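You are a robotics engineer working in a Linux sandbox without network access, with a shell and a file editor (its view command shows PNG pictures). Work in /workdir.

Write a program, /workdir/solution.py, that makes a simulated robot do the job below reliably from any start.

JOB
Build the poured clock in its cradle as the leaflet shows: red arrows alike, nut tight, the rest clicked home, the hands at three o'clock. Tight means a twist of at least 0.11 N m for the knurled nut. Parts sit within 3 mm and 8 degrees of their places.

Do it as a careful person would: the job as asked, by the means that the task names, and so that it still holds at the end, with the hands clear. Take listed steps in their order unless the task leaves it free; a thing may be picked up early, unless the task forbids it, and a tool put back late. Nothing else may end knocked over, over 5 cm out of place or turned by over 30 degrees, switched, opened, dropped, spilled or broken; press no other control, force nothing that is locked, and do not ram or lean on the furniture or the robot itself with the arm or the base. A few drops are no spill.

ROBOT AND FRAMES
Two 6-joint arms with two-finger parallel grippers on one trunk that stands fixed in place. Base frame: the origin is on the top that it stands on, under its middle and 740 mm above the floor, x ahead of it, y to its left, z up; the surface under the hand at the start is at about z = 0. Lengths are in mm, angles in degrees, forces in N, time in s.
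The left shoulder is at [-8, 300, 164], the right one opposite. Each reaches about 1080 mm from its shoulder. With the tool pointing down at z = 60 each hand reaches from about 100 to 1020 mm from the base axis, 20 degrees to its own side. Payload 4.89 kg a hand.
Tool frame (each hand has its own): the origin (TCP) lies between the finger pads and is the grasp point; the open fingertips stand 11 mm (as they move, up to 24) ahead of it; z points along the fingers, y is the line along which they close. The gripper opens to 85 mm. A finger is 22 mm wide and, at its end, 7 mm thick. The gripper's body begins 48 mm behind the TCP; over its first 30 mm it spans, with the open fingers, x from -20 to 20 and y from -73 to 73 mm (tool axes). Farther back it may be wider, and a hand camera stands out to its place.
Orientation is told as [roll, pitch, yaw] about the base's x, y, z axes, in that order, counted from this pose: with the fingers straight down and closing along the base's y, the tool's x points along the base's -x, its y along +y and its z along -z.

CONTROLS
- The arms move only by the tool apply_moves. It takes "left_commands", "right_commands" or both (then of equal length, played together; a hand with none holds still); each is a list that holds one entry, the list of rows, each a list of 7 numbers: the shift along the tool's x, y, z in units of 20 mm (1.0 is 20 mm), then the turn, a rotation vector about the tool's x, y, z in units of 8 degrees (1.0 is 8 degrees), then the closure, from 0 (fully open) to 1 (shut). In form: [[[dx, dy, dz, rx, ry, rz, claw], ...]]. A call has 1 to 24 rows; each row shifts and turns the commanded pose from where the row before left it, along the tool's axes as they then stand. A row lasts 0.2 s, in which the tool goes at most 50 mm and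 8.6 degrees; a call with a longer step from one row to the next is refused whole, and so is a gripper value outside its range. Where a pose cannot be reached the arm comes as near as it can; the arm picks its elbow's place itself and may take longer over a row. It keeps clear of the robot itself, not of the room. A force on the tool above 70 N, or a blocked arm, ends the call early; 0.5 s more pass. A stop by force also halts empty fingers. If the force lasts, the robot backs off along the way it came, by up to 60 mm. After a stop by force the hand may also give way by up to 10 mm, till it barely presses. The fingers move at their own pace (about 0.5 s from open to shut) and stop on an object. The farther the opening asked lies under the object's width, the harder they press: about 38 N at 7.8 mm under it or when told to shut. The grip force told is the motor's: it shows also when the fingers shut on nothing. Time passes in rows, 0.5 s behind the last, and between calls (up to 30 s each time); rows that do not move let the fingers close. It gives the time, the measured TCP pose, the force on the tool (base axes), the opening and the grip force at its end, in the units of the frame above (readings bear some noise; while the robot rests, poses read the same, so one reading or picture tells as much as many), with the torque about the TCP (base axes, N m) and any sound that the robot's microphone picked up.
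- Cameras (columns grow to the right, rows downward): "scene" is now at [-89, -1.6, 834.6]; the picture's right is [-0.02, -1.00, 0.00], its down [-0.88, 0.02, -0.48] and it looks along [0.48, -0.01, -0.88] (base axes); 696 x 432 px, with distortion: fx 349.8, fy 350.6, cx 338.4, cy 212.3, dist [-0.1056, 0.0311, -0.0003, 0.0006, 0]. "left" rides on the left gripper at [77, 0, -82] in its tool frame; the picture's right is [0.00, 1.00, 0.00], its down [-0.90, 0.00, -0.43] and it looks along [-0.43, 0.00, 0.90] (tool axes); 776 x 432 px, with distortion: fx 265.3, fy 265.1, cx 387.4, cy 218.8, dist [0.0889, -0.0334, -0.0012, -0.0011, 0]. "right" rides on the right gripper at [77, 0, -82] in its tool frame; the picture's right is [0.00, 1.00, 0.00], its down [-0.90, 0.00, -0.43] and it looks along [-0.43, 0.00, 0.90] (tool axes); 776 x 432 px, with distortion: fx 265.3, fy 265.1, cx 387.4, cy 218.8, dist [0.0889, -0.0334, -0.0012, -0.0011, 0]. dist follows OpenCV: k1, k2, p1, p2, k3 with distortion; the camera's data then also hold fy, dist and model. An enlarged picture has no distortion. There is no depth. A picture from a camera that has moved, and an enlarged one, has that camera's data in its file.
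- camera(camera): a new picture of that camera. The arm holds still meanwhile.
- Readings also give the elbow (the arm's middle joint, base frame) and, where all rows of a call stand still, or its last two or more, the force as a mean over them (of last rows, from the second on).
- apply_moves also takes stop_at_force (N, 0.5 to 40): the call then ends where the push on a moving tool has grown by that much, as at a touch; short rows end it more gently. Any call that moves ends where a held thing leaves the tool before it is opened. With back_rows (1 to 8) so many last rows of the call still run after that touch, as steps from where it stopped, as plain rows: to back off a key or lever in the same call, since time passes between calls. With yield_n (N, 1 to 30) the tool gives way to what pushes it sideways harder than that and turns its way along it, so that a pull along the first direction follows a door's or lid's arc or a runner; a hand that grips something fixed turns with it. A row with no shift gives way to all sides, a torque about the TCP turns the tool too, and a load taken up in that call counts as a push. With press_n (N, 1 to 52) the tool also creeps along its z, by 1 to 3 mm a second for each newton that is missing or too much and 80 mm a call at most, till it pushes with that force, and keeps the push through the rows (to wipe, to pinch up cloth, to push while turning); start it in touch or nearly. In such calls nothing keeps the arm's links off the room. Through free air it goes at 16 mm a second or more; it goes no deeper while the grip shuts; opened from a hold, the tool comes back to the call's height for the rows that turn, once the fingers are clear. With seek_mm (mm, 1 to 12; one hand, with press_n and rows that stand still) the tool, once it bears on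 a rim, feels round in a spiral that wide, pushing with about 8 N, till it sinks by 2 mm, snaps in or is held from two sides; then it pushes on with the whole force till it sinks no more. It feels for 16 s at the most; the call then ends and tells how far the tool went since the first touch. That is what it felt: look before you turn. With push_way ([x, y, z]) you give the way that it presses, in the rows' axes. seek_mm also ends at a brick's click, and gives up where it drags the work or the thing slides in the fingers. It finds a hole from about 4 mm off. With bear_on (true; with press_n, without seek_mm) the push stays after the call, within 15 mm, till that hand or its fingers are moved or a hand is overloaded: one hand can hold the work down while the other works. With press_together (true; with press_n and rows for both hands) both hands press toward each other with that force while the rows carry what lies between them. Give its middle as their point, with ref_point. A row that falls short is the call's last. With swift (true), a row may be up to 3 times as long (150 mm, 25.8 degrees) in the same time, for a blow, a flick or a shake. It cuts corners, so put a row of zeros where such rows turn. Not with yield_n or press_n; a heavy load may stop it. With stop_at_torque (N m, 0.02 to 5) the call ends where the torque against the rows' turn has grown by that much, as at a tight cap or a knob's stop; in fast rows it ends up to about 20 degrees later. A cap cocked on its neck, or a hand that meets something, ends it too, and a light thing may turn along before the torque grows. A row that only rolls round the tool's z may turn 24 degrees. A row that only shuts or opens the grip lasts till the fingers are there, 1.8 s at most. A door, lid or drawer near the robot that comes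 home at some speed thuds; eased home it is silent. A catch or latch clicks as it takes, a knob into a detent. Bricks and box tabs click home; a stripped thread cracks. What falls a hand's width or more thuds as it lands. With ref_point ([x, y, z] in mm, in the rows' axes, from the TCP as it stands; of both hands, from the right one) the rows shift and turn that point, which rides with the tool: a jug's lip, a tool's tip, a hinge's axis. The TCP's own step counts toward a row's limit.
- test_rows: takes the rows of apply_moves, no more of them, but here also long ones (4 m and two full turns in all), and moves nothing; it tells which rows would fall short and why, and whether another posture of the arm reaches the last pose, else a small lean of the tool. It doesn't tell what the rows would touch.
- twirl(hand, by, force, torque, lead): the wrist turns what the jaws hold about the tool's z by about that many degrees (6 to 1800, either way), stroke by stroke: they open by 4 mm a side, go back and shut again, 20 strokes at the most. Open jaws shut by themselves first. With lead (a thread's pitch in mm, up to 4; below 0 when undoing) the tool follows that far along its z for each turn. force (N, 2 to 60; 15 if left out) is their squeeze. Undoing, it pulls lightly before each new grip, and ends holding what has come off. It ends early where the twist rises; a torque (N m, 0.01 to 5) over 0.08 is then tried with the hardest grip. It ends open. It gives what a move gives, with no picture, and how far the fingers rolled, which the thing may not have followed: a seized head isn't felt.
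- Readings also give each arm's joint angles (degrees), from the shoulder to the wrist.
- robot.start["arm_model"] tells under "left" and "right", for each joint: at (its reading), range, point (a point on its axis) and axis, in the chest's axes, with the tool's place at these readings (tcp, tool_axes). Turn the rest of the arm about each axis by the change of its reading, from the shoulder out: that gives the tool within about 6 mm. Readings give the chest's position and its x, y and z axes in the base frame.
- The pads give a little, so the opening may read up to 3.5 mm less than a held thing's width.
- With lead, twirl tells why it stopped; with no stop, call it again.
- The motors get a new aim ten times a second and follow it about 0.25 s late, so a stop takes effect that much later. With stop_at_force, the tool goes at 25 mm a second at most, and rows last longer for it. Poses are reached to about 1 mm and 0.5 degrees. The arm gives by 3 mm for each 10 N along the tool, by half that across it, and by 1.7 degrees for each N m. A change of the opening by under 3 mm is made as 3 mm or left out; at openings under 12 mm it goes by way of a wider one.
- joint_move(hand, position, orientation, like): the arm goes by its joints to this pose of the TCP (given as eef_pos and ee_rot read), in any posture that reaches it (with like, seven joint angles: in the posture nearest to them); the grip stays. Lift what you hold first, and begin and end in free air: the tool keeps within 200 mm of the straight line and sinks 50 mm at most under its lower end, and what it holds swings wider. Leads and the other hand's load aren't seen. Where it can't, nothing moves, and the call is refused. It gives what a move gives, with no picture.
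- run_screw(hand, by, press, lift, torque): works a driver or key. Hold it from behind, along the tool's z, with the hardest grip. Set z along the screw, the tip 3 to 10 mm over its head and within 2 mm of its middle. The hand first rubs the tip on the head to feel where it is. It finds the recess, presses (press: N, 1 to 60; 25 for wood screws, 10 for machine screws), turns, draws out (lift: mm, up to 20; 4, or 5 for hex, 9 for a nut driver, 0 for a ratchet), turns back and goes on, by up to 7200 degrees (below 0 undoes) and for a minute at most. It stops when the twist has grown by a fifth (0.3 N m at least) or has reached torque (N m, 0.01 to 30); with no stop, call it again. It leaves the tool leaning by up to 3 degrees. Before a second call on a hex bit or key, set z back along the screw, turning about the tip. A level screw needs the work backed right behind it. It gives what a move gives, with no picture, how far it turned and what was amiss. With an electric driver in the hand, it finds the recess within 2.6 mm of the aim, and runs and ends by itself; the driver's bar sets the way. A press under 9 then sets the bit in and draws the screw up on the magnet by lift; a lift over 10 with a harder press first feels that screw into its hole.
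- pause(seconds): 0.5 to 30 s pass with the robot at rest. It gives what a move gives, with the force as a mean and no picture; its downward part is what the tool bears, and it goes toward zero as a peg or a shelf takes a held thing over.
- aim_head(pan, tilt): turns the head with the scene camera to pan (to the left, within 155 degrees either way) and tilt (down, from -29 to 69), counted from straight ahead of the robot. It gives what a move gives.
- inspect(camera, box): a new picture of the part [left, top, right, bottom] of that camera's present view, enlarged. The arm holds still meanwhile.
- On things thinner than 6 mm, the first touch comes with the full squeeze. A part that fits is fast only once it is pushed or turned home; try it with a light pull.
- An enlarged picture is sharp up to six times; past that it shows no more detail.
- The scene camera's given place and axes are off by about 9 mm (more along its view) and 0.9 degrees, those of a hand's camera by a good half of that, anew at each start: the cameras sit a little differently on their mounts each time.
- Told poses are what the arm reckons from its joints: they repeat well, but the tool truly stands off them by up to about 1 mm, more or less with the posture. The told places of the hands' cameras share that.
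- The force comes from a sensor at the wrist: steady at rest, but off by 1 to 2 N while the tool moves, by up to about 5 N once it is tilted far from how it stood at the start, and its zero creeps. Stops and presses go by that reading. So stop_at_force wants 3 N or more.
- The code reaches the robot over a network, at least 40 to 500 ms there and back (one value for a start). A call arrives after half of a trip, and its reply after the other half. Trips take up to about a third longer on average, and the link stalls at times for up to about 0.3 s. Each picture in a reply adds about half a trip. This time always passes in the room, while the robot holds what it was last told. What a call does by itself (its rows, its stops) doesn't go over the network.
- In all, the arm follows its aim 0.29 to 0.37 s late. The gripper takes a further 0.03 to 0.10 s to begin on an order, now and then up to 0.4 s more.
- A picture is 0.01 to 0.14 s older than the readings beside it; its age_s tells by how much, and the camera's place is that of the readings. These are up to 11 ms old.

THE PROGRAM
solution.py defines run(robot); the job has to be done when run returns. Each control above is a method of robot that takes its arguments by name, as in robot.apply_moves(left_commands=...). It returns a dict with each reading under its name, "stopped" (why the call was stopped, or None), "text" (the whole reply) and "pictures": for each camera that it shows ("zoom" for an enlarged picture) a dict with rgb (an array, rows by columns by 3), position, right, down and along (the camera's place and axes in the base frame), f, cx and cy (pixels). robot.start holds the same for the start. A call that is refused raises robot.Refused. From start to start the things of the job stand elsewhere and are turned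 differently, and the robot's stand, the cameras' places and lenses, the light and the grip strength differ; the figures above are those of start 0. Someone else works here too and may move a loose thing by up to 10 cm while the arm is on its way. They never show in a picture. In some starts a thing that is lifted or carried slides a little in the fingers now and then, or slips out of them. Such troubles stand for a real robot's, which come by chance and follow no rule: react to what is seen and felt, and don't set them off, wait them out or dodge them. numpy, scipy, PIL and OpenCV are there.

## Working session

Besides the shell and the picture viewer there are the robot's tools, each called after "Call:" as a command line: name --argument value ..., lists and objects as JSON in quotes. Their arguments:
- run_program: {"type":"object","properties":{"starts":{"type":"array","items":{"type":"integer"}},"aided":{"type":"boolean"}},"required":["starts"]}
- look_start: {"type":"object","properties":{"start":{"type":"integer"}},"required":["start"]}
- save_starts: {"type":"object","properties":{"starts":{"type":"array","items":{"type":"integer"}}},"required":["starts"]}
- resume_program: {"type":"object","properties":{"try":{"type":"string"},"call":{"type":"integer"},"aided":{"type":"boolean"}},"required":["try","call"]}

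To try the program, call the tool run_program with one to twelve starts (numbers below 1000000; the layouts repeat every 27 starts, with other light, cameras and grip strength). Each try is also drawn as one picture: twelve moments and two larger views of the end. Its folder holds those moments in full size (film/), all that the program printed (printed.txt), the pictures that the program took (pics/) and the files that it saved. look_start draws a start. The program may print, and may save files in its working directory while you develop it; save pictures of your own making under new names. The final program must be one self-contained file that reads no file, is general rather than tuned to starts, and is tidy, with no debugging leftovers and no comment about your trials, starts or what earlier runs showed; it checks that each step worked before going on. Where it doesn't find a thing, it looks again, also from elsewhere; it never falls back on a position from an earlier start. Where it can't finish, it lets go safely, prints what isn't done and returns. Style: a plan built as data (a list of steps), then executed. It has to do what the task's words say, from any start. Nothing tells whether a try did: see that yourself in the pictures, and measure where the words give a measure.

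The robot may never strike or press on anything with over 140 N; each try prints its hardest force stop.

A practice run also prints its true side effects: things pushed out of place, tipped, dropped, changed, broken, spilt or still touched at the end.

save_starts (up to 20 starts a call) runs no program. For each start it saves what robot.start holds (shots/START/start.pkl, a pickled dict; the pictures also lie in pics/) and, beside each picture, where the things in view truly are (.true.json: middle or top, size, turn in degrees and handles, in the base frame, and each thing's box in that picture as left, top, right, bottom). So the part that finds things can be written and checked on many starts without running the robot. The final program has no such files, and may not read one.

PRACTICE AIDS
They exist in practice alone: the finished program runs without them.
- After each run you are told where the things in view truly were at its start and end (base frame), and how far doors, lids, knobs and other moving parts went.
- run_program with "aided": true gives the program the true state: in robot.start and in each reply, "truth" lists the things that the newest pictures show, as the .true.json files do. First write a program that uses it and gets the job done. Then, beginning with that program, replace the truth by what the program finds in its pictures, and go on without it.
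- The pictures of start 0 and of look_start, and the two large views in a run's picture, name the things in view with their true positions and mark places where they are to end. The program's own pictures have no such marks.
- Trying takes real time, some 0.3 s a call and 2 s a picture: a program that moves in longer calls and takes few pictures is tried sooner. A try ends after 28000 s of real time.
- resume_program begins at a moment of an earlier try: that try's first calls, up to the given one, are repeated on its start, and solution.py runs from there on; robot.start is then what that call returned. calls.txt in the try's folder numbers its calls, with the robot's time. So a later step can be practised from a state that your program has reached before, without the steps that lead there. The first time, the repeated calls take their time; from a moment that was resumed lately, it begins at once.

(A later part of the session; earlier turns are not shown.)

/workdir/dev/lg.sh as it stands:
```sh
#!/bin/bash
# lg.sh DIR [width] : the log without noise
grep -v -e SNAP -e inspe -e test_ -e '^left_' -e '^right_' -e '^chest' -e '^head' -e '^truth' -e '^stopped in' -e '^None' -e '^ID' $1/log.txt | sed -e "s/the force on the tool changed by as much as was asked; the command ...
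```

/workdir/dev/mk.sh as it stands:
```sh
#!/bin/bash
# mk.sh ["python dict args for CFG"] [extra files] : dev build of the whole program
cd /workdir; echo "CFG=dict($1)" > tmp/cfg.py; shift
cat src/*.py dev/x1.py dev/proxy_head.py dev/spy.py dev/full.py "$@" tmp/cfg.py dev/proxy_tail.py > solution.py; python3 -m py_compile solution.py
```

```bash
cd /workdir; cat src/55_handle.py src/60_build.py
```

```text
# ---------------------------------------------------------------- handling the small parts

@dataclass
class Seats:
    """The poses in which a part may be at home; it starts down lead above one and counts as in from loose above it."""

    kind: Kind
    poses: list
    lead: float
    loose: float

    @classmethod
    def round(cls, kind, points, lead, loose):
        return cls(kind, [flat_pose(point, yaw) for point in points for yaw in range(0, 360, 30)], lead, loose)


class Handler:
    """Picks parts up, passes them from hand to hand, brings them to their seats and puts them down."""

    def __init__(self, rig, scout):
        self.rig, self.scout, self.room = rig, scout, scout.room
        self.planner = Planner(rig, scout.room)
        self.loads = {}
        self.entered = None

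    def fetch(self, seats):
        """Gets a part into a hand in a grip in which it can go to one of its seats; tells which hand."""
        kind = seats.kind
        for _ in range(8):
            awkward = []
            for thing in self.scout.each(lambda thing: thing.kind is kind):
                if hand := self.take_for(thing, seats):
                    return hand
                awkward.append(thing)
            if not any(self.work_free(thing) for thing in awkward):
                self.planner.failed.clear()
                self.scout.search(kind)
        raise Trouble(f"found no {kind.name} that can be picked up")

    def take_for(self, thing, seats):
        """Takes a standing part as it stands, and a lying marker by its peg for the other hand to take its head."""
        kind, planner = thing.kind, self.planner

        def gets_home(hand, grip):
            return next(planner.placings(hand, grip, seats.poses, seats.lead), None) is not None

        def as_it_stands(hand, grip):
            off_axis = grip.slant > 4 or abs(grip.held.p[0]) > 0.6
            return None if kind is NUT and off_axis or not gets_home(hand, grip) else 0.06 * grip.slant

        def to_pass_on(hand, grip):
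            return 0.5 * (grip.held.p[0] < 0) if hand in givers else None

        if thing.tilt < 50:
            return self.take(thing, planner.picks(thing, [BODY[kind]], PITCHES, drawback=as_it_stands))
        if kind not in MARKERS or abs(thing.tilt - 90) > 12:
            return None
        givers = [hand for hand in HANDS if gets_home(OTHER[hand], head_grip(kind))]
        giver = self.take(thing, planner.picks(thing, [BY_THE_PEG], [0], drawback=to_pass_on))
        return giver and self.hand_over(giver)

    def take(self, thing, picks):
        """Makes the first of some grips that the robot has a way to; tells with which hand, or None."""
        for hand, grip in islice(picks, 0 if self.planner.eludes(thing) else 20):
            self.rig.park(OTHER[hand])
            if path := self.rig.route(hand, grip.near, [grip.pose.shifted(-5 * UP), grip.away]):
                self.rig.set_gap(hand, grip.gap)
                self.rig.follow(hand, path, rest=2)
                self.confirm(hand, thing, grip.near)
                self.grasp(hand, thing, grip)
                return hand
        return None

    def confirm(self, hand, thing, pose):
        """Makes sure from a hand's pose just short of a part that the part has stayed where it was."""
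        self.rig.settle(hand, pose)
        if not self.scout.still_there(hand, thing):
            again = self.scout.examine(thing)
            if not again or again.kind is not thing.kind or norm(again.pose.p - thing.pose.p) > 2:
                raise Trouble(f"the {thing.kind.name} is no longer where it was")
            self.rig.park(OTHER[hand])
            self.rig.travel(hand, pose, rest=2)
            self.rig.settle(hand, pose)

    def grasp(self, hand, thing, grip):
        """Goes down round a part and takes it; for a flat washer, till the fingertips touch what it lies on."""
        rig, deeper = self.rig, 2.0 * (thing.kind is WASHER and thing.tilt < 12)
        if rig.touch(hand, grip.pose.shifted(-deeper * UP), step=5) > deeper + 1.5 or not self.shut_on(hand, grip):
            self.planner.failed.append(grip.pose)
            rig.grip(hand, grip.gap)
            rig.move(hand, grip.near, step=10)
            raise Trouble(f"the fingers did not get hold of the {thing.kind.name}")
        off = rig.pose(hand).to_local(grip.pose.p) * (thing.kind is not NUT, 0, 1)
        self.room.forget(thing)
        self.loads[hand] = thing.kind, replace(grip, held=grip.held.shifted(off))
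        self.planner.failed.append(grip.pose)
        rig.move(hand, grip.away, step=8)
        self.check_load(hand)
        self.planner.failed.pop()

    def shut_on(self, hand, grip):
        """Shuts the fingers; on a washer only halfway at first, lest they ride up on it. Tells whether they hold the part."""
        rig = self.rig
        if grip.hold.width == WASHER.width:
            before = rig.force(hand)
            rig.grip(hand, grip.hold.width - 4)
            if rig.state[hand + "_finger_force"] < 8 or norm(rig.force(hand) - before) > 20:
                return False
        return self.fits(rig.grip(hand, 0), grip)

    @staticmethod
    def fits(gap, grip):
        """Whether the fingers stand as far apart as a grip should leave them."""
        return grip.hold.width - (3.6 if grip.hold.closing is None else 7.5) < gap < grip.hold.width + 2

    def check_load(self, hand):
        kind, grip = self.loads[hand]
        if not self.fits(self.rig.gap(hand), grip):
            raise Lost(f"the {kind.name} is no longer in the fingers")

    def hand_over(self, giver):
        """Holds a marker out by its peg, head slanting up, for the other hand to take; tells that hand."""
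        rig, taker = self.rig, OTHER[giver]
        kind, giving = self.loads[giver]
        taking, obstacles = head_grip(kind), self.room.obstacles()
        for offer, take in islice(self.planner.meetings(giver, giving, taking), 10):
            axis = -take.R[:, 2]
            ready = take.shifted(35 * axis)
            ways = (rig.route(giver, offer, height=height, solids=obstacles) for height in (60, 110, TRAVEL_HEIGHT))
            if path := next(filter(None, ways), None):
                rig.follow(giver, path, rest=2)
                if path := rig.route(taker, ready, [take]):
                    break
        else:
            raise Trouble("the hands have no place to meet")
        rig.set_gap(taker, taking.gap)
        rig.follow(taker, path, rest=2)
        rig.settle(giver, offer)
        rig.settle(taker, ready)
        self.check_load(giver)
        if rig.touch(taker, take, step=5) > 1.5 or not self.shut_on(taker, taking):
            rig.grip(taker, taking.gap)
            rig.move(taker, ready.shifted(30 * axis), step=15)
            raise Trouble(f"the {taker} hand did not get hold of the marker's head")
        self.loads = {taker: (kind, taking)}
        rig.grip(giver, 16)
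        rig.move(giver, offer.shifted(-50 * offer.R[:, 2] - 8 * axis), step=20)
        self.check_load(taker)
        return taker

    def bring_over(self, hand, seats):
        """Brings the held part over a seat as the camera shows them both; tells the seat and the tool's height in it."""
        rig, (kind, grip) = self.rig, self.loads[hand]
        rig.park(OTHER[hand])
        for home, down in islice(self.planner.placings(hand, grip, seats.poses, seats.lead), 12):
            if path := rig.route(hand, grip.tool_for(home.shifted((seats.lead + 25) * UP)), [down]):
                break
        else:
            raise Trouble(f"the {hand} hand has no way to the {kind.name}'s seat")
        rig.follow(hand, path, rest=2)
        if kind in MARKERS:
            home = Pose(self.scout.find_socket(hand, home.p), home.R)
        over = home.shifted(seats.lead * UP)
        rig.move(hand, grip.tool_for(over), step=10, rest=2)
        rig.settle(hand, grip.tool_for(over))
        if kind in POINTERS and abs(askew := self.scout.find_blade(hand, over) or 0) > 2:
            rig.settle(hand, grip.tool_for(flat_pose(over.p, over.yaw - askew)))
        self.check_load(hand)
        return home, down.p[2]

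    def insert(self, hand, seats):
        """Lowers the held part into a seat, feeling for the hole where it meets a rim, and notes which seat."""
        rig = self.rig
        self.entered, height = self.bring_over(hand, seats)
        rig.clicked, axes = False, rig.aim[hand].R
        for seeks in range(4):
            rig.touch(hand, Pose(at_height(rig.aim[hand].p, height - 2), axes))
            if rig.clicked or rig.pose(hand).p[2] - height < seats.loose + 0.5 * seeks:
                return
            if seeks < 3:
                rig.press(hand, 9, rows=4, seek_mm=4)
        rig.withdraw(hand, (seats.lead + 10) * UP)
        self.check_load(hand)
        self.entered = None
        raise Trouble(f"the {seats.kind.name} does not go into its seat")

    def let_go(self, hand, shift=35 * UP):
        _, grip = self.loads.pop(hand)
        self.rig.grip(hand, grip.gap)
        self.rig.withdraw(hand, shift)

    def set_aside(self, thing):
        """Moves a part to an open place on the table; tells whether it could be picked up at all."""
        def bias(axes):
            return awkwardness(thing.kind, thing.pose.R[:, 2] @ axes).min()

        def drawback(hand, grip):
            return settings(thing.kind, grip)[0][0] - bias(grip.pose.R)

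        hand = self.take(thing, self.planner.picks(thing, any_holds(thing), STEEP_PITCHES, bias, drawback))
        if hand:
            self.put_down(hand)
        return bool(hand)

    def put_down(self, hand):
        rig, (kind, grip) = self.rig, self.loads[hand]
        rig.park(OTHER[hand])
        for pose in islice(self.planner.rests(hand, kind, grip), 20):
            if path := rig.route(hand, pose.shifted(25 * UP), [pose]):
                rig.follow(hand, path, rest=1)
                self.check_load(hand)
                rig.touch(hand, pose.shifted(-1.5 * UP), step=5)
                rig.move(hand, rig.aim[hand].shifted(0.5 * UP))
                now = rig.pose(hand)
                self.room.add(Thing(kind, Pose(now.to_base(grip.held.p), now.R @ grip.held.R)))
                return self.let_go(hand, -45 * now.R[:, 2])
        raise Trouble(f"there is no place to put the {kind.name} down")

    def nudge(self, thing):
        """Pushes a part some way towards the open with shut fingertips; tells whether there was a way to."""
        rig = self.rig
        for hand, start, shift in islice(self.planner.pushes(thing), 12):
            over, way = start.shifted(45 * UP), unit(shift)
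            rig.park(OTHER[hand])
            if path := rig.route(hand, over, [start, start.shifted(shift)]):
                rig.set_gap(hand, 0)
                rig.follow(hand, path, rest=2)
                rig.settle(hand, over)
                if rig.touch(hand, start, step=5) < 2:
                    short = rig.touch(hand, start.shifted(shift), force=8, step=2.5)
                    rig.move(hand, rig.aim[hand].shifted(-3 * way))
                    self.room.forget(thing)
                    self.room.add(Thing(thing.kind, thing.pose.shifted(shift - min(short + 4, norm(shift)) * way)))
                rig.withdraw(hand, 50 * UP)
                self.planner.failed.clear()
                self.planner.pushed_from.append(start)
                return True
        return False

    def work_free(self, thing):
        """Gets a part into the open, or else what is in its way; tells whether anything could be done."""
        def in_the_way(other):
            return other.kind is not STRANGER and 8 < norm(other.middle - thing.middle) < other.kind.reach + 45

        return self.set_aside(thing) or self.nudge(thing) or any(self.set_aside(other) for other in self.scout.each(in_the_way))

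    def empty_hands(self):
        """Puts down whatever a hand still holds, and notes where a part was lost."""
        rig = self.rig
        for hand, (kind, grip) in list(self.loads.items()):
            try:
                if rig.gap(hand) < 2:
                    raise Lost(f"the {kind.name} is gone")
                self.loads[hand], self.entered = (kind, replace(grip, hold=replace(grip.hold, width=rig.gap(hand)))), None
                self.put_down(hand)
            except Trouble as trouble:
                if not isinstance(trouble, Lost):
                    rig.touch(hand, Pose(at_height(rig.aim[hand].p, 20), rig.aim[hand].R))
                self.scout.leads.append(rig.pose(hand).p)
                self.loads.pop(hand, None)
                rig.grip(hand, grip.gap)
                rig.withdraw(hand, 35 * UP)


# ---------------------------------------------------------------- the job

PIN_TOP, THREAD_START = 100.5, 78.0
HOME_HEIGHT = {WASHER: FACE_TOP, NUT: 72.0, HOUR_HAND: 82.0, MINUTE_HAND: 89.0, CAP: 95.5}
NUT_TORQUE = 0.16


class Builder:
    """The steps of the job. Each checks its own result, raises Trouble if that is wanting, and can be taken up again."""

    def __init__(self, robot):
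        self.rig = Rig(robot)
        self.scout = Scout(self.rig)
        self.room = self.handler = None
        self.free_sockets = {LARGE: [0, 3, 6, 9], SMALL: [1, 2, 4, 5, 7, 8, 10, 11]}

    def look_round(self):
        self.scout.find_fixtures()
        self.room, self.handler = self.scout.room, Handler(self.rig, self.scout)
        self.room.drying_block = [Solid.rod(self.scout.find_face(), 0, 0, 52, -FACE_TOP, -FACE_THICKNESS)]
        self.scout.survey()

    def clear_cradle(self):
        """Moves aside the parts that the face would cover; looks longer while the kit is not all accounted for."""
        centre, empty_looks = self.room.cradle.p, 0

        def covered_later(thing):
            return thing.kind is not MOVEMENT and apart(thing.middle, centre) < CLOCK_ZONE

        for look in range(7):
            self.scout.look_round(centre, self.scout.side + 30 * look + vec(45, 135, -135, -45))
            moved = {thing: self.handler.work_free(thing) for thing in self.scout.each(covered_later)}
            if any(moved.values()):
                continue
            if any(apart(thing.middle, centre) < PLATE_RADIUS + 5 for thing in moved):
                break
            empty_looks += 1
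            if self.room.complete or empty_looks > 1:
                return
        raise Trouble("a part cannot be got out of the cradle")

    def seat_movement(self):
        cradle = self.room.cradle
        poses = [flat_pose(at_height(cradle.p, NEST_FLOOR), cradle.yaw + turned) for turned in (0, 90, 180, 270)]
        self.lay_in(Seats(MOVEMENT, poses, 18, 3), gap=24)

    def lay_face(self):
        """Lays the face a little anticlockwise, as the nut will take it along."""
        goal = flat_pose(at_height(self.room.cradle.p, FACE_TOP), self.room.cradle.yaw + 2)
        for _ in range(4):
            face = self.scout.find_face()
            if apart(face.p, goal.p) < 3 and abs(wrap(face.yaw - goal.yaw)) < 3.5:
                return
            FaceCarry(self.rig, self.handler.planner, face, goal).run()
            self.room.face = goal
        raise Trouble("the face does not lie as the cradle's arrow shows")

    def thread_washer(self):
        self.lay_in(Seats.round(WASHER, [self.on_shaft(FACE_TOP)], PIN_TOP + 5 - FACE_TOP, 5), gap=13)

    def screw_nut(self):
        rig, home = self.rig, flat_pose(self.on_shaft(HOME_HEIGHT[NUT]), 0)
        self.place(Seats.round(NUT, [self.on_shaft(THREAD_START)], PIN_TOP + 5 - THREAD_START, 2.5))
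        for _ in range(5):
            hand, above = self.feel_top(NUT, home, 12, lead=25)
            if not -2.3 < above < 10:
                rig.withdraw(hand, 30 * UP)
                self.give_up_seat(NUT)
            hand = self.come_down(home.p + (max(above, 0) + 3) * UP, NUT.width, 30, lead=25)
            tight = rig.twirl(hand, float(np.clip(360 * (above + 1), 360, 1100)), NUT_TORQUE, lead=1.0)
            rig.withdraw(hand, 30 * UP)
            if tight and abs(above) < 2:
                return self.note(NUT, home)
        raise Trouble("the nut does not get tight")

    def measure_face(self):
        if apart(self.scout.find_face().p, self.room.cradle.p) > 3:
            raise Trouble("the face has shifted in the cradle")

    def square_face(self):
        """Turns the face back by its six o'clock marker if it has crept round on the shaft."""
        rig, cradle = self.rig, self.room.cradle
        for limit in (3.5, 3.5, 4.5, 6):
            face = self.scout.find_face_by_markers()
            if abs(wrap(face.yaw - cradle.yaw)) < limit:
                return
            marker, goal = (flat_pose(face.p, yaw).to_base(SOCKETS[6]) for yaw in (face.yaw, cradle.yaw))
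            hand = self.come_down(marker + 2.5 * UP, 24, 24, lead=15, yaws=[cradle.yaw])
            rig.touch(hand, rig.aim[hand].shifted(goal - marker + 3 * unit(goal - marker)), force=10, step=1.5)
            rig.move(hand, rig.aim[hand].shifted(-2 * unit(goal - marker)))
            rig.withdraw(hand, 30 * UP)
        raise Trouble("the face does not turn back to where the arrows are alike")

    def set_marker(self, kind):
        sockets = {i: self.room.face.to_base(SOCKETS[i]) for i in self.free_sockets[kind]}
        home = self.click_in(Seats.round(kind, sockets.values(), PEG + 6, 4), gap=0)
        self.free_sockets[kind].remove(min(sockets, key=lambda i: apart(sockets[i], home.p)))

    def set_hand(self, kind, hour):
        home = flat_pose(self.on_shaft(HOME_HEIGHT[kind]), self.room.face.yaw - 30 * hour)
        if self.room.still_loose([kind]):
            self.click_in(Seats(kind, [home], PIN_TOP + 5 - home.p[2], 4), gap=8)
        hand, _ = self.scout.stand_over(home.p, self.scout.OVER_CLOCK, self.scout.side)
        askew = self.scout.find_blade(hand, home)
        if askew is None or abs(askew) > 7:
            raise Trouble(f"the {kind.name} does not point at {hour}")

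    def set_cap(self):
        self.click_in(Seats.round(CAP, [self.on_shaft(HOME_HEIGHT[CAP])], 10, 2.6), gap=0)

    def stand_back(self):
        for hand in HANDS:
            self.rig.park(hand)

    def on_shaft(self, height):
        return at_height(self.room.face.p, height)

    def note(self, kind, home):
        self.room.fitted.append(Thing(kind, home))
        self.handler.entered = None
        return home

    def give_up_seat(self, kind):
        """Has a part that is not where it was put looked for again."""
        self.scout.leads.append(self.handler.entered.p)
        self.handler.entered = None
        raise Trouble(f"the {kind.name} is not in its seat")

    def place(self, seats, force=0):
        """Fetches a part, lowers it into a seat and lets go, unless an earlier try may have left it there; tells where."""
        if self.handler.entered is None:
            hand = self.handler.fetch(seats)
            self.handler.insert(hand, seats)
            if force and not self.rig.clicked:
                self.rig.press(hand, force)
                self.rig.press(hand, 3, rows=5)
            self.handler.let_go(hand)
        return self.handler.entered

    def lay_in(self, seats, gap):
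        """Places a part and feels with fingertips that stand a gap apart whether it lies right down."""
        home = self.place(seats)
        hand, above = self.feel_top(seats.kind, home, gap, lead=25)
        self.rig.withdraw(hand, 50 * UP)
        return self.note(seats.kind, home) if -1.6 < above < 2.5 else self.give_up_seat(seats.kind)

    def click_in(self, seats, gap):
        """Places a part and, until it clicks, presses on it ever harder with fingertips that stand a gap apart."""
        rig, kind, home = self.rig, seats.kind, self.place(seats, force=14)
        if not rig.clicked:
            hand, above = self.feel_top(kind, home, gap, lead=12)
            for force in (20, 32, 44, 52) if -2.5 < above < 4 else ():
                if not rig.clicked:
                    rig.press(hand, force, rows=10)
            rig.withdraw(hand, 45 * UP)
        if not rig.clicked:
            hand, above = self.feel_top(kind, home, gap, lead=12)
            rig.withdraw(hand, 20 * UP)
            if not -2.5 < above < 4:
                self.give_up_seat(kind)
            if above > 0.8:
                raise Trouble(f"the {kind.name} has not clicked home")
        return self.note(kind, home)

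    def come_down(self, point, width, gap, lead, yaws=(0, 45, -45, 90, -90)):
        """Lowers a hand's fingertips, a gap apart, to where they would be at a point when shut to a width; tells the hand."""
        rig = self.rig
        for hand, yaw in product(sorted(HANDS, key=lambda h: apart(rig.aim[h].p, point)), yaws):
            pose = Pose(point + tip_ahead(width) * UP, tool_down(yaw))
            if rig.arms[hand].can_take(pose):
                rig.park(OTHER[hand])
                if rig.aim[hand].p[2] < pose.p[2] + lead:
                    rig.withdraw(hand, (pose.p[2] + lead - rig.aim[hand].p[2]) * UP)
                if path := rig.route(hand, pose.shifted(lead * UP), [pose]):
                    rig.grip(hand, gap)
                    rig.follow(hand, path, rest=2)
                    rig.settle(hand, pose.shifted(lead * UP))
                    rig.touch(hand, pose)
                    return hand
        raise Trouble(f"no hand reaches {point.round()}")

    def feel_top(self, kind, home, gap, lead):
        """Brings fingertips down on a part; tells the hand, and how far above its home the part stands."""
        hand = self.come_down(home.p + (kind.height - 3) * UP, gap, gap, lead + 3)
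        return hand, self.rig.pose(hand).p[2] - tip_ahead(gap) - home.p[2] - kind.height

    def recover(self):
        """Gets the hands empty and out of the way, and has things looked at from another side next time."""
        self.scout.side = wrap(self.scout.side + 70)
        with suppress(Trouble):
            if self.handler:
                self.handler.empty_hands()
            self.stand_back()


@dataclass
class Step:
    words: str
    action: callable
    arguments: tuple = ()


PLAN = [
    Step("find the cradle, the rack, the face and the loose parts", Builder.look_round),
    Step("move aside what the face would cover", Builder.clear_cradle),
    Step("lay the movement in the nest", Builder.seat_movement),
    Step("lay the face on it, red arrows alike", Builder.lay_face),
    Step("put the washer on the shaft", Builder.thread_washer),
    Step("screw the nut tight", Builder.screw_nut),
    Step("check that the face has kept its place", Builder.measure_face),
    *[Step(f"click large marker {n + 1} of 4 home", Builder.set_marker, (LARGE,)) for n in range(4)],
    Step("check that the red arrows are still alike", Builder.square_face),
    *[Step(f"click small marker {n + 1} of 8 home", Builder.set_marker, (SMALL,)) for n in range(8)],
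    Step("check the red arrows once more", Builder.square_face),
    Step("click the hour hand on, pointing at three", Builder.set_hand, (HOUR_HAND, 3)),
    Step("click the minute hand on, pointing at twelve", Builder.set_hand, (MINUTE_HAND, 12)),
    Step("click the cap on", Builder.set_cap),
    Step("take the hands clear", Builder.stand_back),
]
ATTEMPTS = 8


def carry_out(builder, step):
    """Tries a step until it has worked; tells whether it has."""
    for _ in range(ATTEMPTS):
        try:
            step.action(builder, *step.arguments)
            return True
        except (Trouble, builder.rig.robot.Refused) as trouble:
            print(f"{step.words}: {trouble}")
            builder.recover()
    return False


def run(robot):
    builder = Builder(robot)
    for number, step in enumerate(PLAN):
        if not carry_out(builder, step):
            print("Not done:", "; ".join(step.words for step in PLAN[number:]))
            return
    print("The clock is built.")
```

```bash
cd /workdir; dev/lg.sh runs/031_start62 170 | head -50; cat tmp/p62.py; sed -n 158,182p runs/029_start62/calls.txt | cut -c1-200
```

```text
STEP 2 179 lay the movement in the nest real0 cpu0
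>> search movement
181  R22 p[-126.3 -818.5 549.8] r[-0.2 -0.2 -0.1] F[0.6 -0.4 -0.2] g85.1/0 
183  L15 p[404.9 112.3 219.0] r[-0.4 0.1 -0.5] F[0.2 0.1 -0.1] g60.0/0 
189  L17 p[336.8 151.4 218.6] r[0.4 0.1 119.8] F[0.3 -0.1 -0.5] g60.0/0 
194  L17 p[425.4 298.3 237.6] r[-0.4 0.4 -0.1] F[-0.0 -0.0 -0.1] g60.0/0 
198  L21 p[341.3 321.0 238.2] r[0.5 -0.1 149.7] F[0.1 -0.1 -0.2] g60.0/0 
202  L14 p[363.6 533.9 179.4] r[0.3 40.2 99.8] F[0.5 1.5 -1.6] g60.0/0 
216  L14 p[252.9 431.2 225.4] r[0.0 20.5 39.7] F[1.1 1.3 -1.6] g60.0/0 
229  L14 p[-1.8 182.7 245.1] r[0.1 0.3 99.6] F[-0.3 -0.8 -0.2] g60.0/0 
237  L24 p[250.7 820.4 523.2] r[-0.4 0.1 -0.6] F[0.3 -0.4 -0.1] g60.0/0 
238  L10 p[-121.1 823.0 549.4] r[-0.4 0.1 -0.5] F[0.5 0.0 -0.1] g60.0/0 
240  R24 p[433.2 -406.6 348.5] r[0.1 -0.2 35.8] F[-0.2 -1.1 0.2] g85.1/0 
241  R11 p[387.7 -48.8 245.7] r[0.1 0.0 100.0] F[0.0 0.2 0.2] g85.1/0 
247  R9 p[387.7 -318.9 245.7] r[0.1 -0.1 100.0] F[0.1 -1.5 0.1] g85.1/0 
256  R13 p[188.3 -320.3 246.1] r[0.1 0.1 40.3] F[-0.7 -1.2 0.1] g85.1/0 
270  R10 p[177.0 -46.5 246.2] r[-0.1 0.0 100.3] F[0.1 0.0 0.2] g85.1/0 
281  R8 p[-1.6 -159.2 246.6] r[-0.2 0.0 100.3] F[-0.6 -0.6 -0.0] g85.1/0 
289  R24 p[249.9 -815.9 526.3] r[0.1 0.0 0.3] F[0.2 -0.4 -0.2] g85.1/0 
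290  R10 p[-121.9 -818.4 551.3] r[0.0 0.0 0.2] F[0.1 -0.4 -0.2] g85.1/0 
292  L24 p[440.9 434.9 311.8] r[-0.2 0.2 -0.5] F[0.3 0.2 -0.2] g60.0/0 
293  L6 p[424.4 298.3 238.8] r[-0.3 0.2 -0.5] F[0.4 -0.5 -0.4] g60.0/0 
>> search movement
297  L20 p[442.7 246.5 244.2] r[0.0 0.0 139.7] F[0.2 0.2 -0.3] g60.0/0 
302  L24 p[446.0 41.1 245.0] r[-0.2 0.0 -52.3] F[0.1 0.5 -0.1] g60.0/0 
303  L8 p[446.7 -9.8 244.8] r[-0.3 -0.3 -100.3] F[-0.0 0.0 -0.2] g60.0/0 
310  L8 p[236.4 -8.8 245.4] r[-0.2 -0.3 -100.3] F[-0.1 -0.1 -0.4] g60.0/0 
313  L8 p[238.2 231.3 244.5] r[-0.3 -0.3 -100.3] F[0.0 1.3 -0.7] g60.0/0 
320  L7 p[47.9 162.1 245.3] r[-0.2 -0.3 -100.3] F[-0.4 -0.3 -0.1] g60.0/0 
326  L24 p[214.9 834.4 538.7] r[-0.3 0.2 -0.2] F[0.3 0.2 -0.1] g60.0/0 
327  L9 p[-121.7 821.4 549.5] r[-0.2 0.1 -0.2] F[0.6 0.0 -0.3] g60.0/0 
329  R24 p[456.4 -476.1 344.7] r[0.0 0.0 -38.1] F[0.1 -1.2 0.2] g85.1/0 
330  R10 p[448.7 -274.8 247.0] r[-0.1 0.0 -99.5] F[0.7 -0.2 0.0] g85.1/0 
333  R8 p[238.5 -276.5 246.0] r[-0.1 0.0 -99.5] F[-0.1 -0.8 0.1] g85.1/0 
343  R8 p[47.6 -178.6 246.6] r[-0.1 0.0 -99.5] F[-0.2 -0.3 0.2] g85.1/0 
348  R24 p[214.7 -831.2 541.2] r[0.1 0.0 0.5] F[0.2 -0.6 0.5] g85.1/0 
349  R9 p[-121.4 -818.9 551.6] r[0.1 0.0 0.5] F[0.1 -0.7 0.6] g85.1/0 
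351  L24 p[441.0 434.3 312.1] r[0.0 0.3 -0.1] F[0.1 0.5 -0.3] g60.0/0 
352  L6 p[424.5 298.1 239.0] r[-0.1 0.3 -0.2] F[0.3 -0.4 -0.3] g60.0/0 
>> search movement
356  L19 p[391.8 535.1 180.4] r[0.4 40.1 89.8] F[0.7 2.1 -2.2] g60.0/0 
363  L24 p[260.0 151.6 242.4] r[6.1 -3.6 -58.7] F[-0.2 -0.4 -0.2] g60.0/0 
364  L12 p[133.3 291.5 227.0] r[-0.1 19.9 -120.3] F[-0.6 -1.2 0.7] g60.0/0 
368  L13 p[-10.4 172.5 245.7] r[0.1 -0.1 179.7] F[0.0 0.2 -0.4] g60.0/0 
374  L24 p[443.5 640.1 419.4] r[-0.5 0.1 -0.3] F[0.5 0.0 -0.7] g60.0/0 
375  L17 p[-123.0 821.6 549.4] r[-0.4 -0.1 -0.4] F[0.5 0.3 -0.3] g60.0/0 
377  R24 p[443.5 -482.6 372.5] r[0.2 0.0 39.6] F[0.5 -0.5 0.4] g85.1/0 
378  R20 p[378.0 -55.7 246.2] r[0.0 0.0 -179.5] F[0.6 -0.3 0.2] g85.1/0 
382  R9 p[381.1 -320.1 246.0] r[-0.2 0.1 150.6] F[0.2 -1.5 0.4] g85.1/0 
385  R9 p[99.6 -281.7 228.2] r[0.0 20.0 150.5] F[-0.2 -0.2 0.3] g85.1/0 
def p62(b):
    p29(b); r=b.rig; r.state=dict(r.robot.start); r.robot.n=179
    r.aim={h:r.pose(h) for h in HANDS}; r.claw['left']=0.3
    b.room.things=[t for t in b.room.things if t.kind is not MOVEMENT]; b.scout.leads.append(r.pose('left').p)
158 253.9 s inspect
159 255.0 s inspect
160 256.3 s inspect
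161 257.9 s test_rows
162 260.6 s apply_moves
163 261.0 s inspect
164 263.3 s apply_moves
165 263.7 s inspect
166 265.4 s inspect
167 266.4 s inspect
168 267.6 s inspect
169 269.4 s test_rows
170 271.9 s apply_moves
171 273.7 s apply_moves
172 275.4 s apply_moves
173 275.8 s inspect
174 279.0 s apply_moves
175 281.2 s apply_moves
176 283.1 s apply_moves
177 283.7 s test_rows
178 286.9 s apply_moves
179 288.6 s apply_moves
180 290.5 s apply_moves
181 290.9 s test_rows
182 294.8 s apply_moves
```

View /workdir/runs/031_start62/film.png

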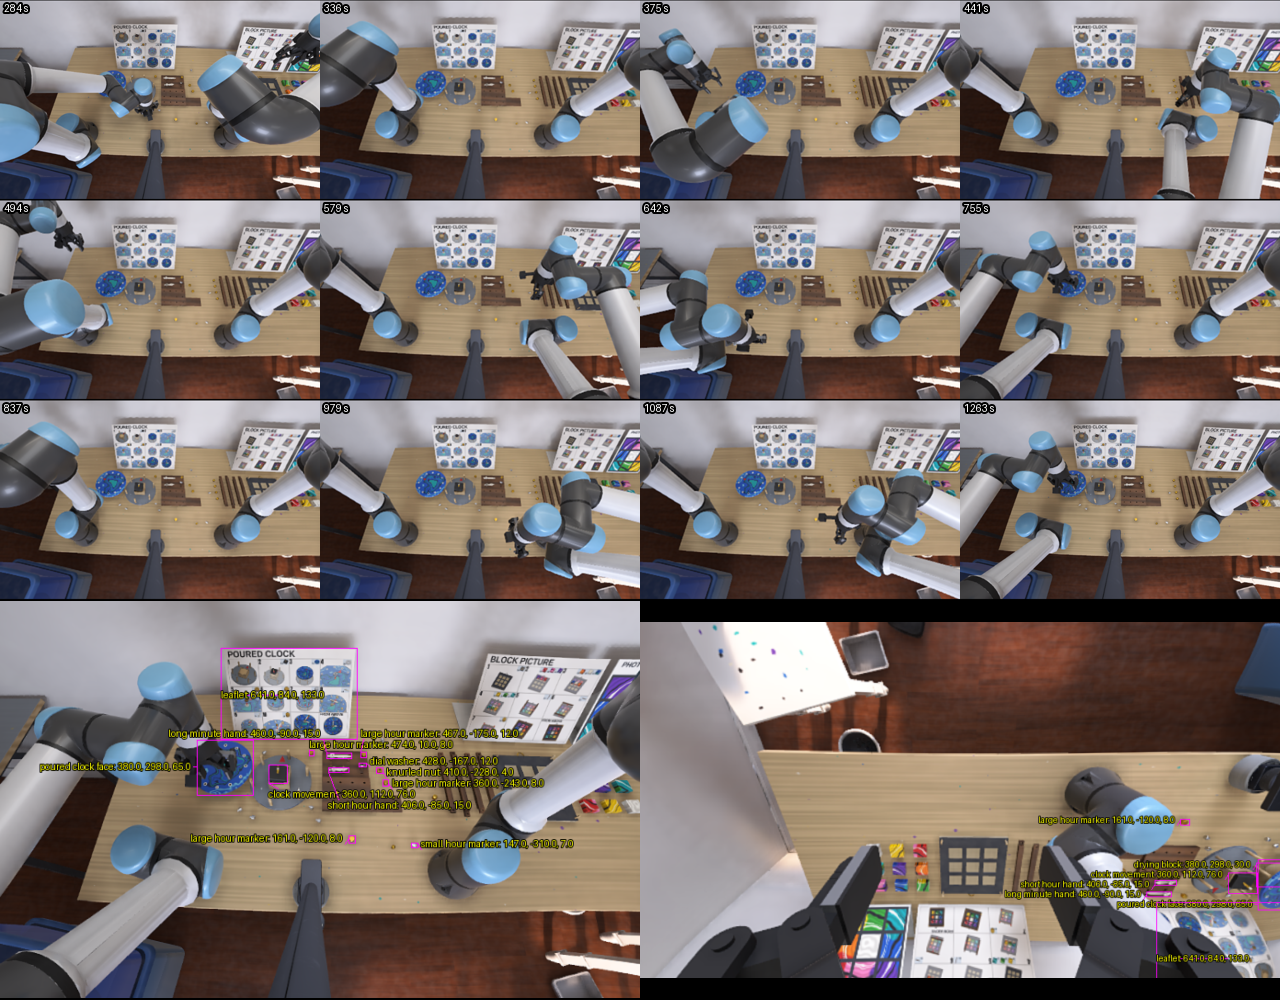

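```bash
cd /workdir; cat dev/full.py dev/spy.py dev/proxy_head.py dev/proxy_tail.py; dev/mk.sh "cap=1200"
```

```text
# ---- dev wrapper: checkpoints before each step, resuming, notes in the log
import sys as _sys, types as _types, io as _io
_mod=_types.ModuleType('sol'); _sys.modules['sol']=_mod
for _n,_c in list(globals().items()):
    if isinstance(_c,type) and _c.__module__==Pose.__module__ or isinstance(_c,type) and _c.__module__=='sol': _c.__module__='sol'; setattr(_mod,_n,_c)
    elif isinstance(_c,type) and _n in ('Arm Kind Solid Thing Room View Plan Patch Blob Sweep Rig Scout Hold Grip Planner Seats Handler Builder').split(): _c.__module__='sol'; setattr(_mod,_n,_c)
def _ids(): return {k.name:k for k in SMALL_KINDS+[HOUR_HAND,MINUTE_HAND,MOVEMENT]}
def save_state(b,i):
    r=b.rig.robot
    class P(_pk.Pickler):
        def persistent_id(s,o): return 'robot' if o is r else o.name if isinstance(o,Kind) else None
    with open(f'cp_{r.n}.pkl','wb') as f: P(f).dump((b,i,r.n))
def load_state(robot,path):
    class U(_pk.Unpickler):
        def persistent_load(s,k): return robot if k=='robot' else _ids()[k]
    b,i,robot.n=U(open(path,'rb')).load(); return b,i
def _wrap(cls,name,show=lambda *a,**k:'',out=None):
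    f=getattr(cls,name)
    def g(self,*a,**k):
        t0=_time.time(); log('>>',name,show(*a,**k)); r=f(self,*a,**k)
        if out: log('<<',name,out(r),f'{_time.time()-t0:.0f}s')
        return r
    setattr(cls,name,g)
def _t(t,*a,**k): return t and f'{t.kind.name} {_r(t.middle)} t{t.tilt:.0f} b{bearing(t.pose.R[:,2]) if t.tilt>9 else t.pose.yaw:.0f} fit{t.fit:.2f}'
_wrap(Scout,'examine',_t,_t); _wrap(Scout,'search',lambda k:k.name); _wrap(Scout,'still_there',out=str); _wrap(Scout,'find_face',out=lambda f:f'{_r(f.p)} {f.yaw:.1f}')
_wrap(Handler,'grasp',lambda h,t,g:f'{h} {_t(t)} w{g.hold.width:.1f} gap{g.gap:.0f} skew{g.hold.cost:.1f} lean{lean_of(-g.pose.R[:,2]):.0f} held{_r(g.held.p)} at{_r(g.pose.p)}')
for _n in ('set_aside','work_free','nudge'): _wrap(Handler,_n,_t,str)
for _n in ('hand_over','put_down'): _wrap(Handler,_n,str)
_wrap(Handler,'bring_over',out=lambda p:_r(p[0].p)); _wrap(Scout,'find_blade',out=str); _wrap(Scout,'find_face_by_markers',out=lambda f:f'{_r(f.p)} {f.yaw:.1f}'); _wrap(Scout,'find_leaflet',out=str); _wrap(Builder,'feel_top',out=lambda r:f'{r[1]:.1f}')
_wrap(Scout,'find_socket',lambda h,p:_r(p),_r)
_print=print
def print(*a): log('!!',*a); _SAID.append(' '.join(map(str,a)))
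_SAID=[]
def run(robot):
    global print
    cfg=dict(resume=None,stop=99,patch=None); cfg.update(globals().get('CFG',{}))
    b,i=load_state(robot,cfg['resume']) if cfg['resume'] else (Builder(robot),0)
    if cfg['patch']: cfg['patch'](b)
    try:
        for i in range(i,min(len(PLAN),cfg['stop'])):
            robot.cap=_time.time()+cfg.get('cap',900); save_state(b,i); log('STEP',i,robot.n,PLAN[i].words,f'real{_time.time()-robot.t0:.0f} cpu{_time.process_time():.0f}')
            if not carry_out(b,PLAN[i]): _SAID.append(f'GAVE UP at {i}'); break
        else: save_state(b,i+1); _SAID.append('DONE')
        robot.cap=1e18
        if b.room and i>3:
            c=at_height(b.room.cradle.p,75); h,_=b.scout.stand_over(c,[vec(45,0,150)]); snap(b.rig,'end',h,c,1.4); b.stand_back()
    finally:
        print=_print; print(' | '.join(s.split(': ')[-1][:45] for s in _SAID)[-200:])
# ---- records what identify is given, for offline work
_identify=identify; _look=Rig.look; _ID=[]; _RB=[None]
def _spy_look(self,*a,**k):
    v=_look(self,*a,**k); v.n=self.robot.n; _RB[0]=self.robot; return v
Rig.look=_spy_look
def identify(room,views,blob):
    t0=_time.time(); t=_identify(room,views,blob)
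    _ID.append(dict(views=[(v.n,v.camera.p,v.camera.R,v.focal,v.centre) for v in views],point=blob.point,kinds=[k.name for k in blob.kinds],yaws=blob.yaws,
        rack=(room.rack.p,room.rack.R),cradle=(room.cradle.p,room.cradle.R),face=room.face and (room.face.p,room.face.R),truth=_RB[0].truth,
        out=t and (t.kind.name,t.pose.p,t.pose.R,t.fit)))
    _pk.dump(_ID,open('ident.pkl','wb'))
    log('ID',len(views),t and f'{t.kind.name} {t.fit:.2f} {_r(t.middle)} tilt{t.tilt:.0f}' or _r(blob.point),f'{_time.time()-t0:.1f}s')
    return t
import pickle as _pk, time as _time, traceback as _tb
_L=open('log.txt','w')
def log(*a): _L.write(' '.join(map(str,a))+'\n'); _L.flush()
def _r(x): return '['+' '.join(f'{v:.1f}' for v in x)+']'
class Proxy:
    def __init__(s,robot):
        s._r=robot; s.Refused=robot.Refused; s.start=robot.start; s.n=0; s.cap=1e18; s._f=open('calls.pkl','wb'); s.truth=robot.start.get('truth'); s.t0=_time.time()
        s.known={(t['name'],tuple(t['centre'])):t for t in s.truth or []}
        _pk.dump(robot.start,s._f)
    def __getattr__(s,name):
        def f(**kw):
            if _time.time()>s.cap: raise TimeoutError('step cap')
            s.n+=1
            try: o=getattr(s._r,name)(**kw)
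            except s.Refused as e:
                log(s.n,name,'REFUSED',e); _pk.dump((s.n,name,kw,('refused',str(e))),s._f); s._f.flush(); raise
            lite=dict(o); lite['pictures']={k:{a:b for a,b in p.items() if a!='rgb'} for k,p in o.get('pictures',{}).items()}
            _pk.dump((s.n,name,kw,lite),s._f); s._f.flush()
            if o.get('truth'): s.truth=o['truth']; s.known.update({(t['name'],tuple(t['centre'])):t for t in s.truth})
            hands=[h for h in ('left','right') if h+'_commands' in kw or kw.get('hand')==h] or (['left','right'] if name=='pause' else [])
            opt={k:v for k,v in kw.items() if not k.endswith('_commands') and k!='box'}
            t=f"{s.n} {name[:5]} t={o.get('time_s','')} {opt or ''}"
            if 'time_s' in o:
                for h in hands:
                    t+=f" {h[0].upper()}{len(kw[h+'_commands'][0]) if h+'_commands' in kw else ''} p{_r(o[h+'_eef_pos'])} r{_r(o[h+'_ee_rot'])} F{_r(o.get(h+'_mean force',o[h+'_force']))} g{o[h+'_finger_gap']}/{o[h+'_finger_force']:.0f}"
            known=('time_s','left_','right_','chest ','head pan','right joints allow','left joints allow','truth')
            extra=[l for l in o['text'].split('\n') if not l.startswith(known)] if name not in('inspect','camera') else []
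            log(t,'|'.join(extra)[:400])
            return o
        return f
_run=run
def run(robot):
    p=Proxy(robot)
    try: _run(p)
    except Exception: log(_tb.format_exc()); print('CAP' if 'step cap' in _tb.format_exc() else _tb.format_exc()[-500:])
    print('real',round(_time.time()-p.t0),'s')
```

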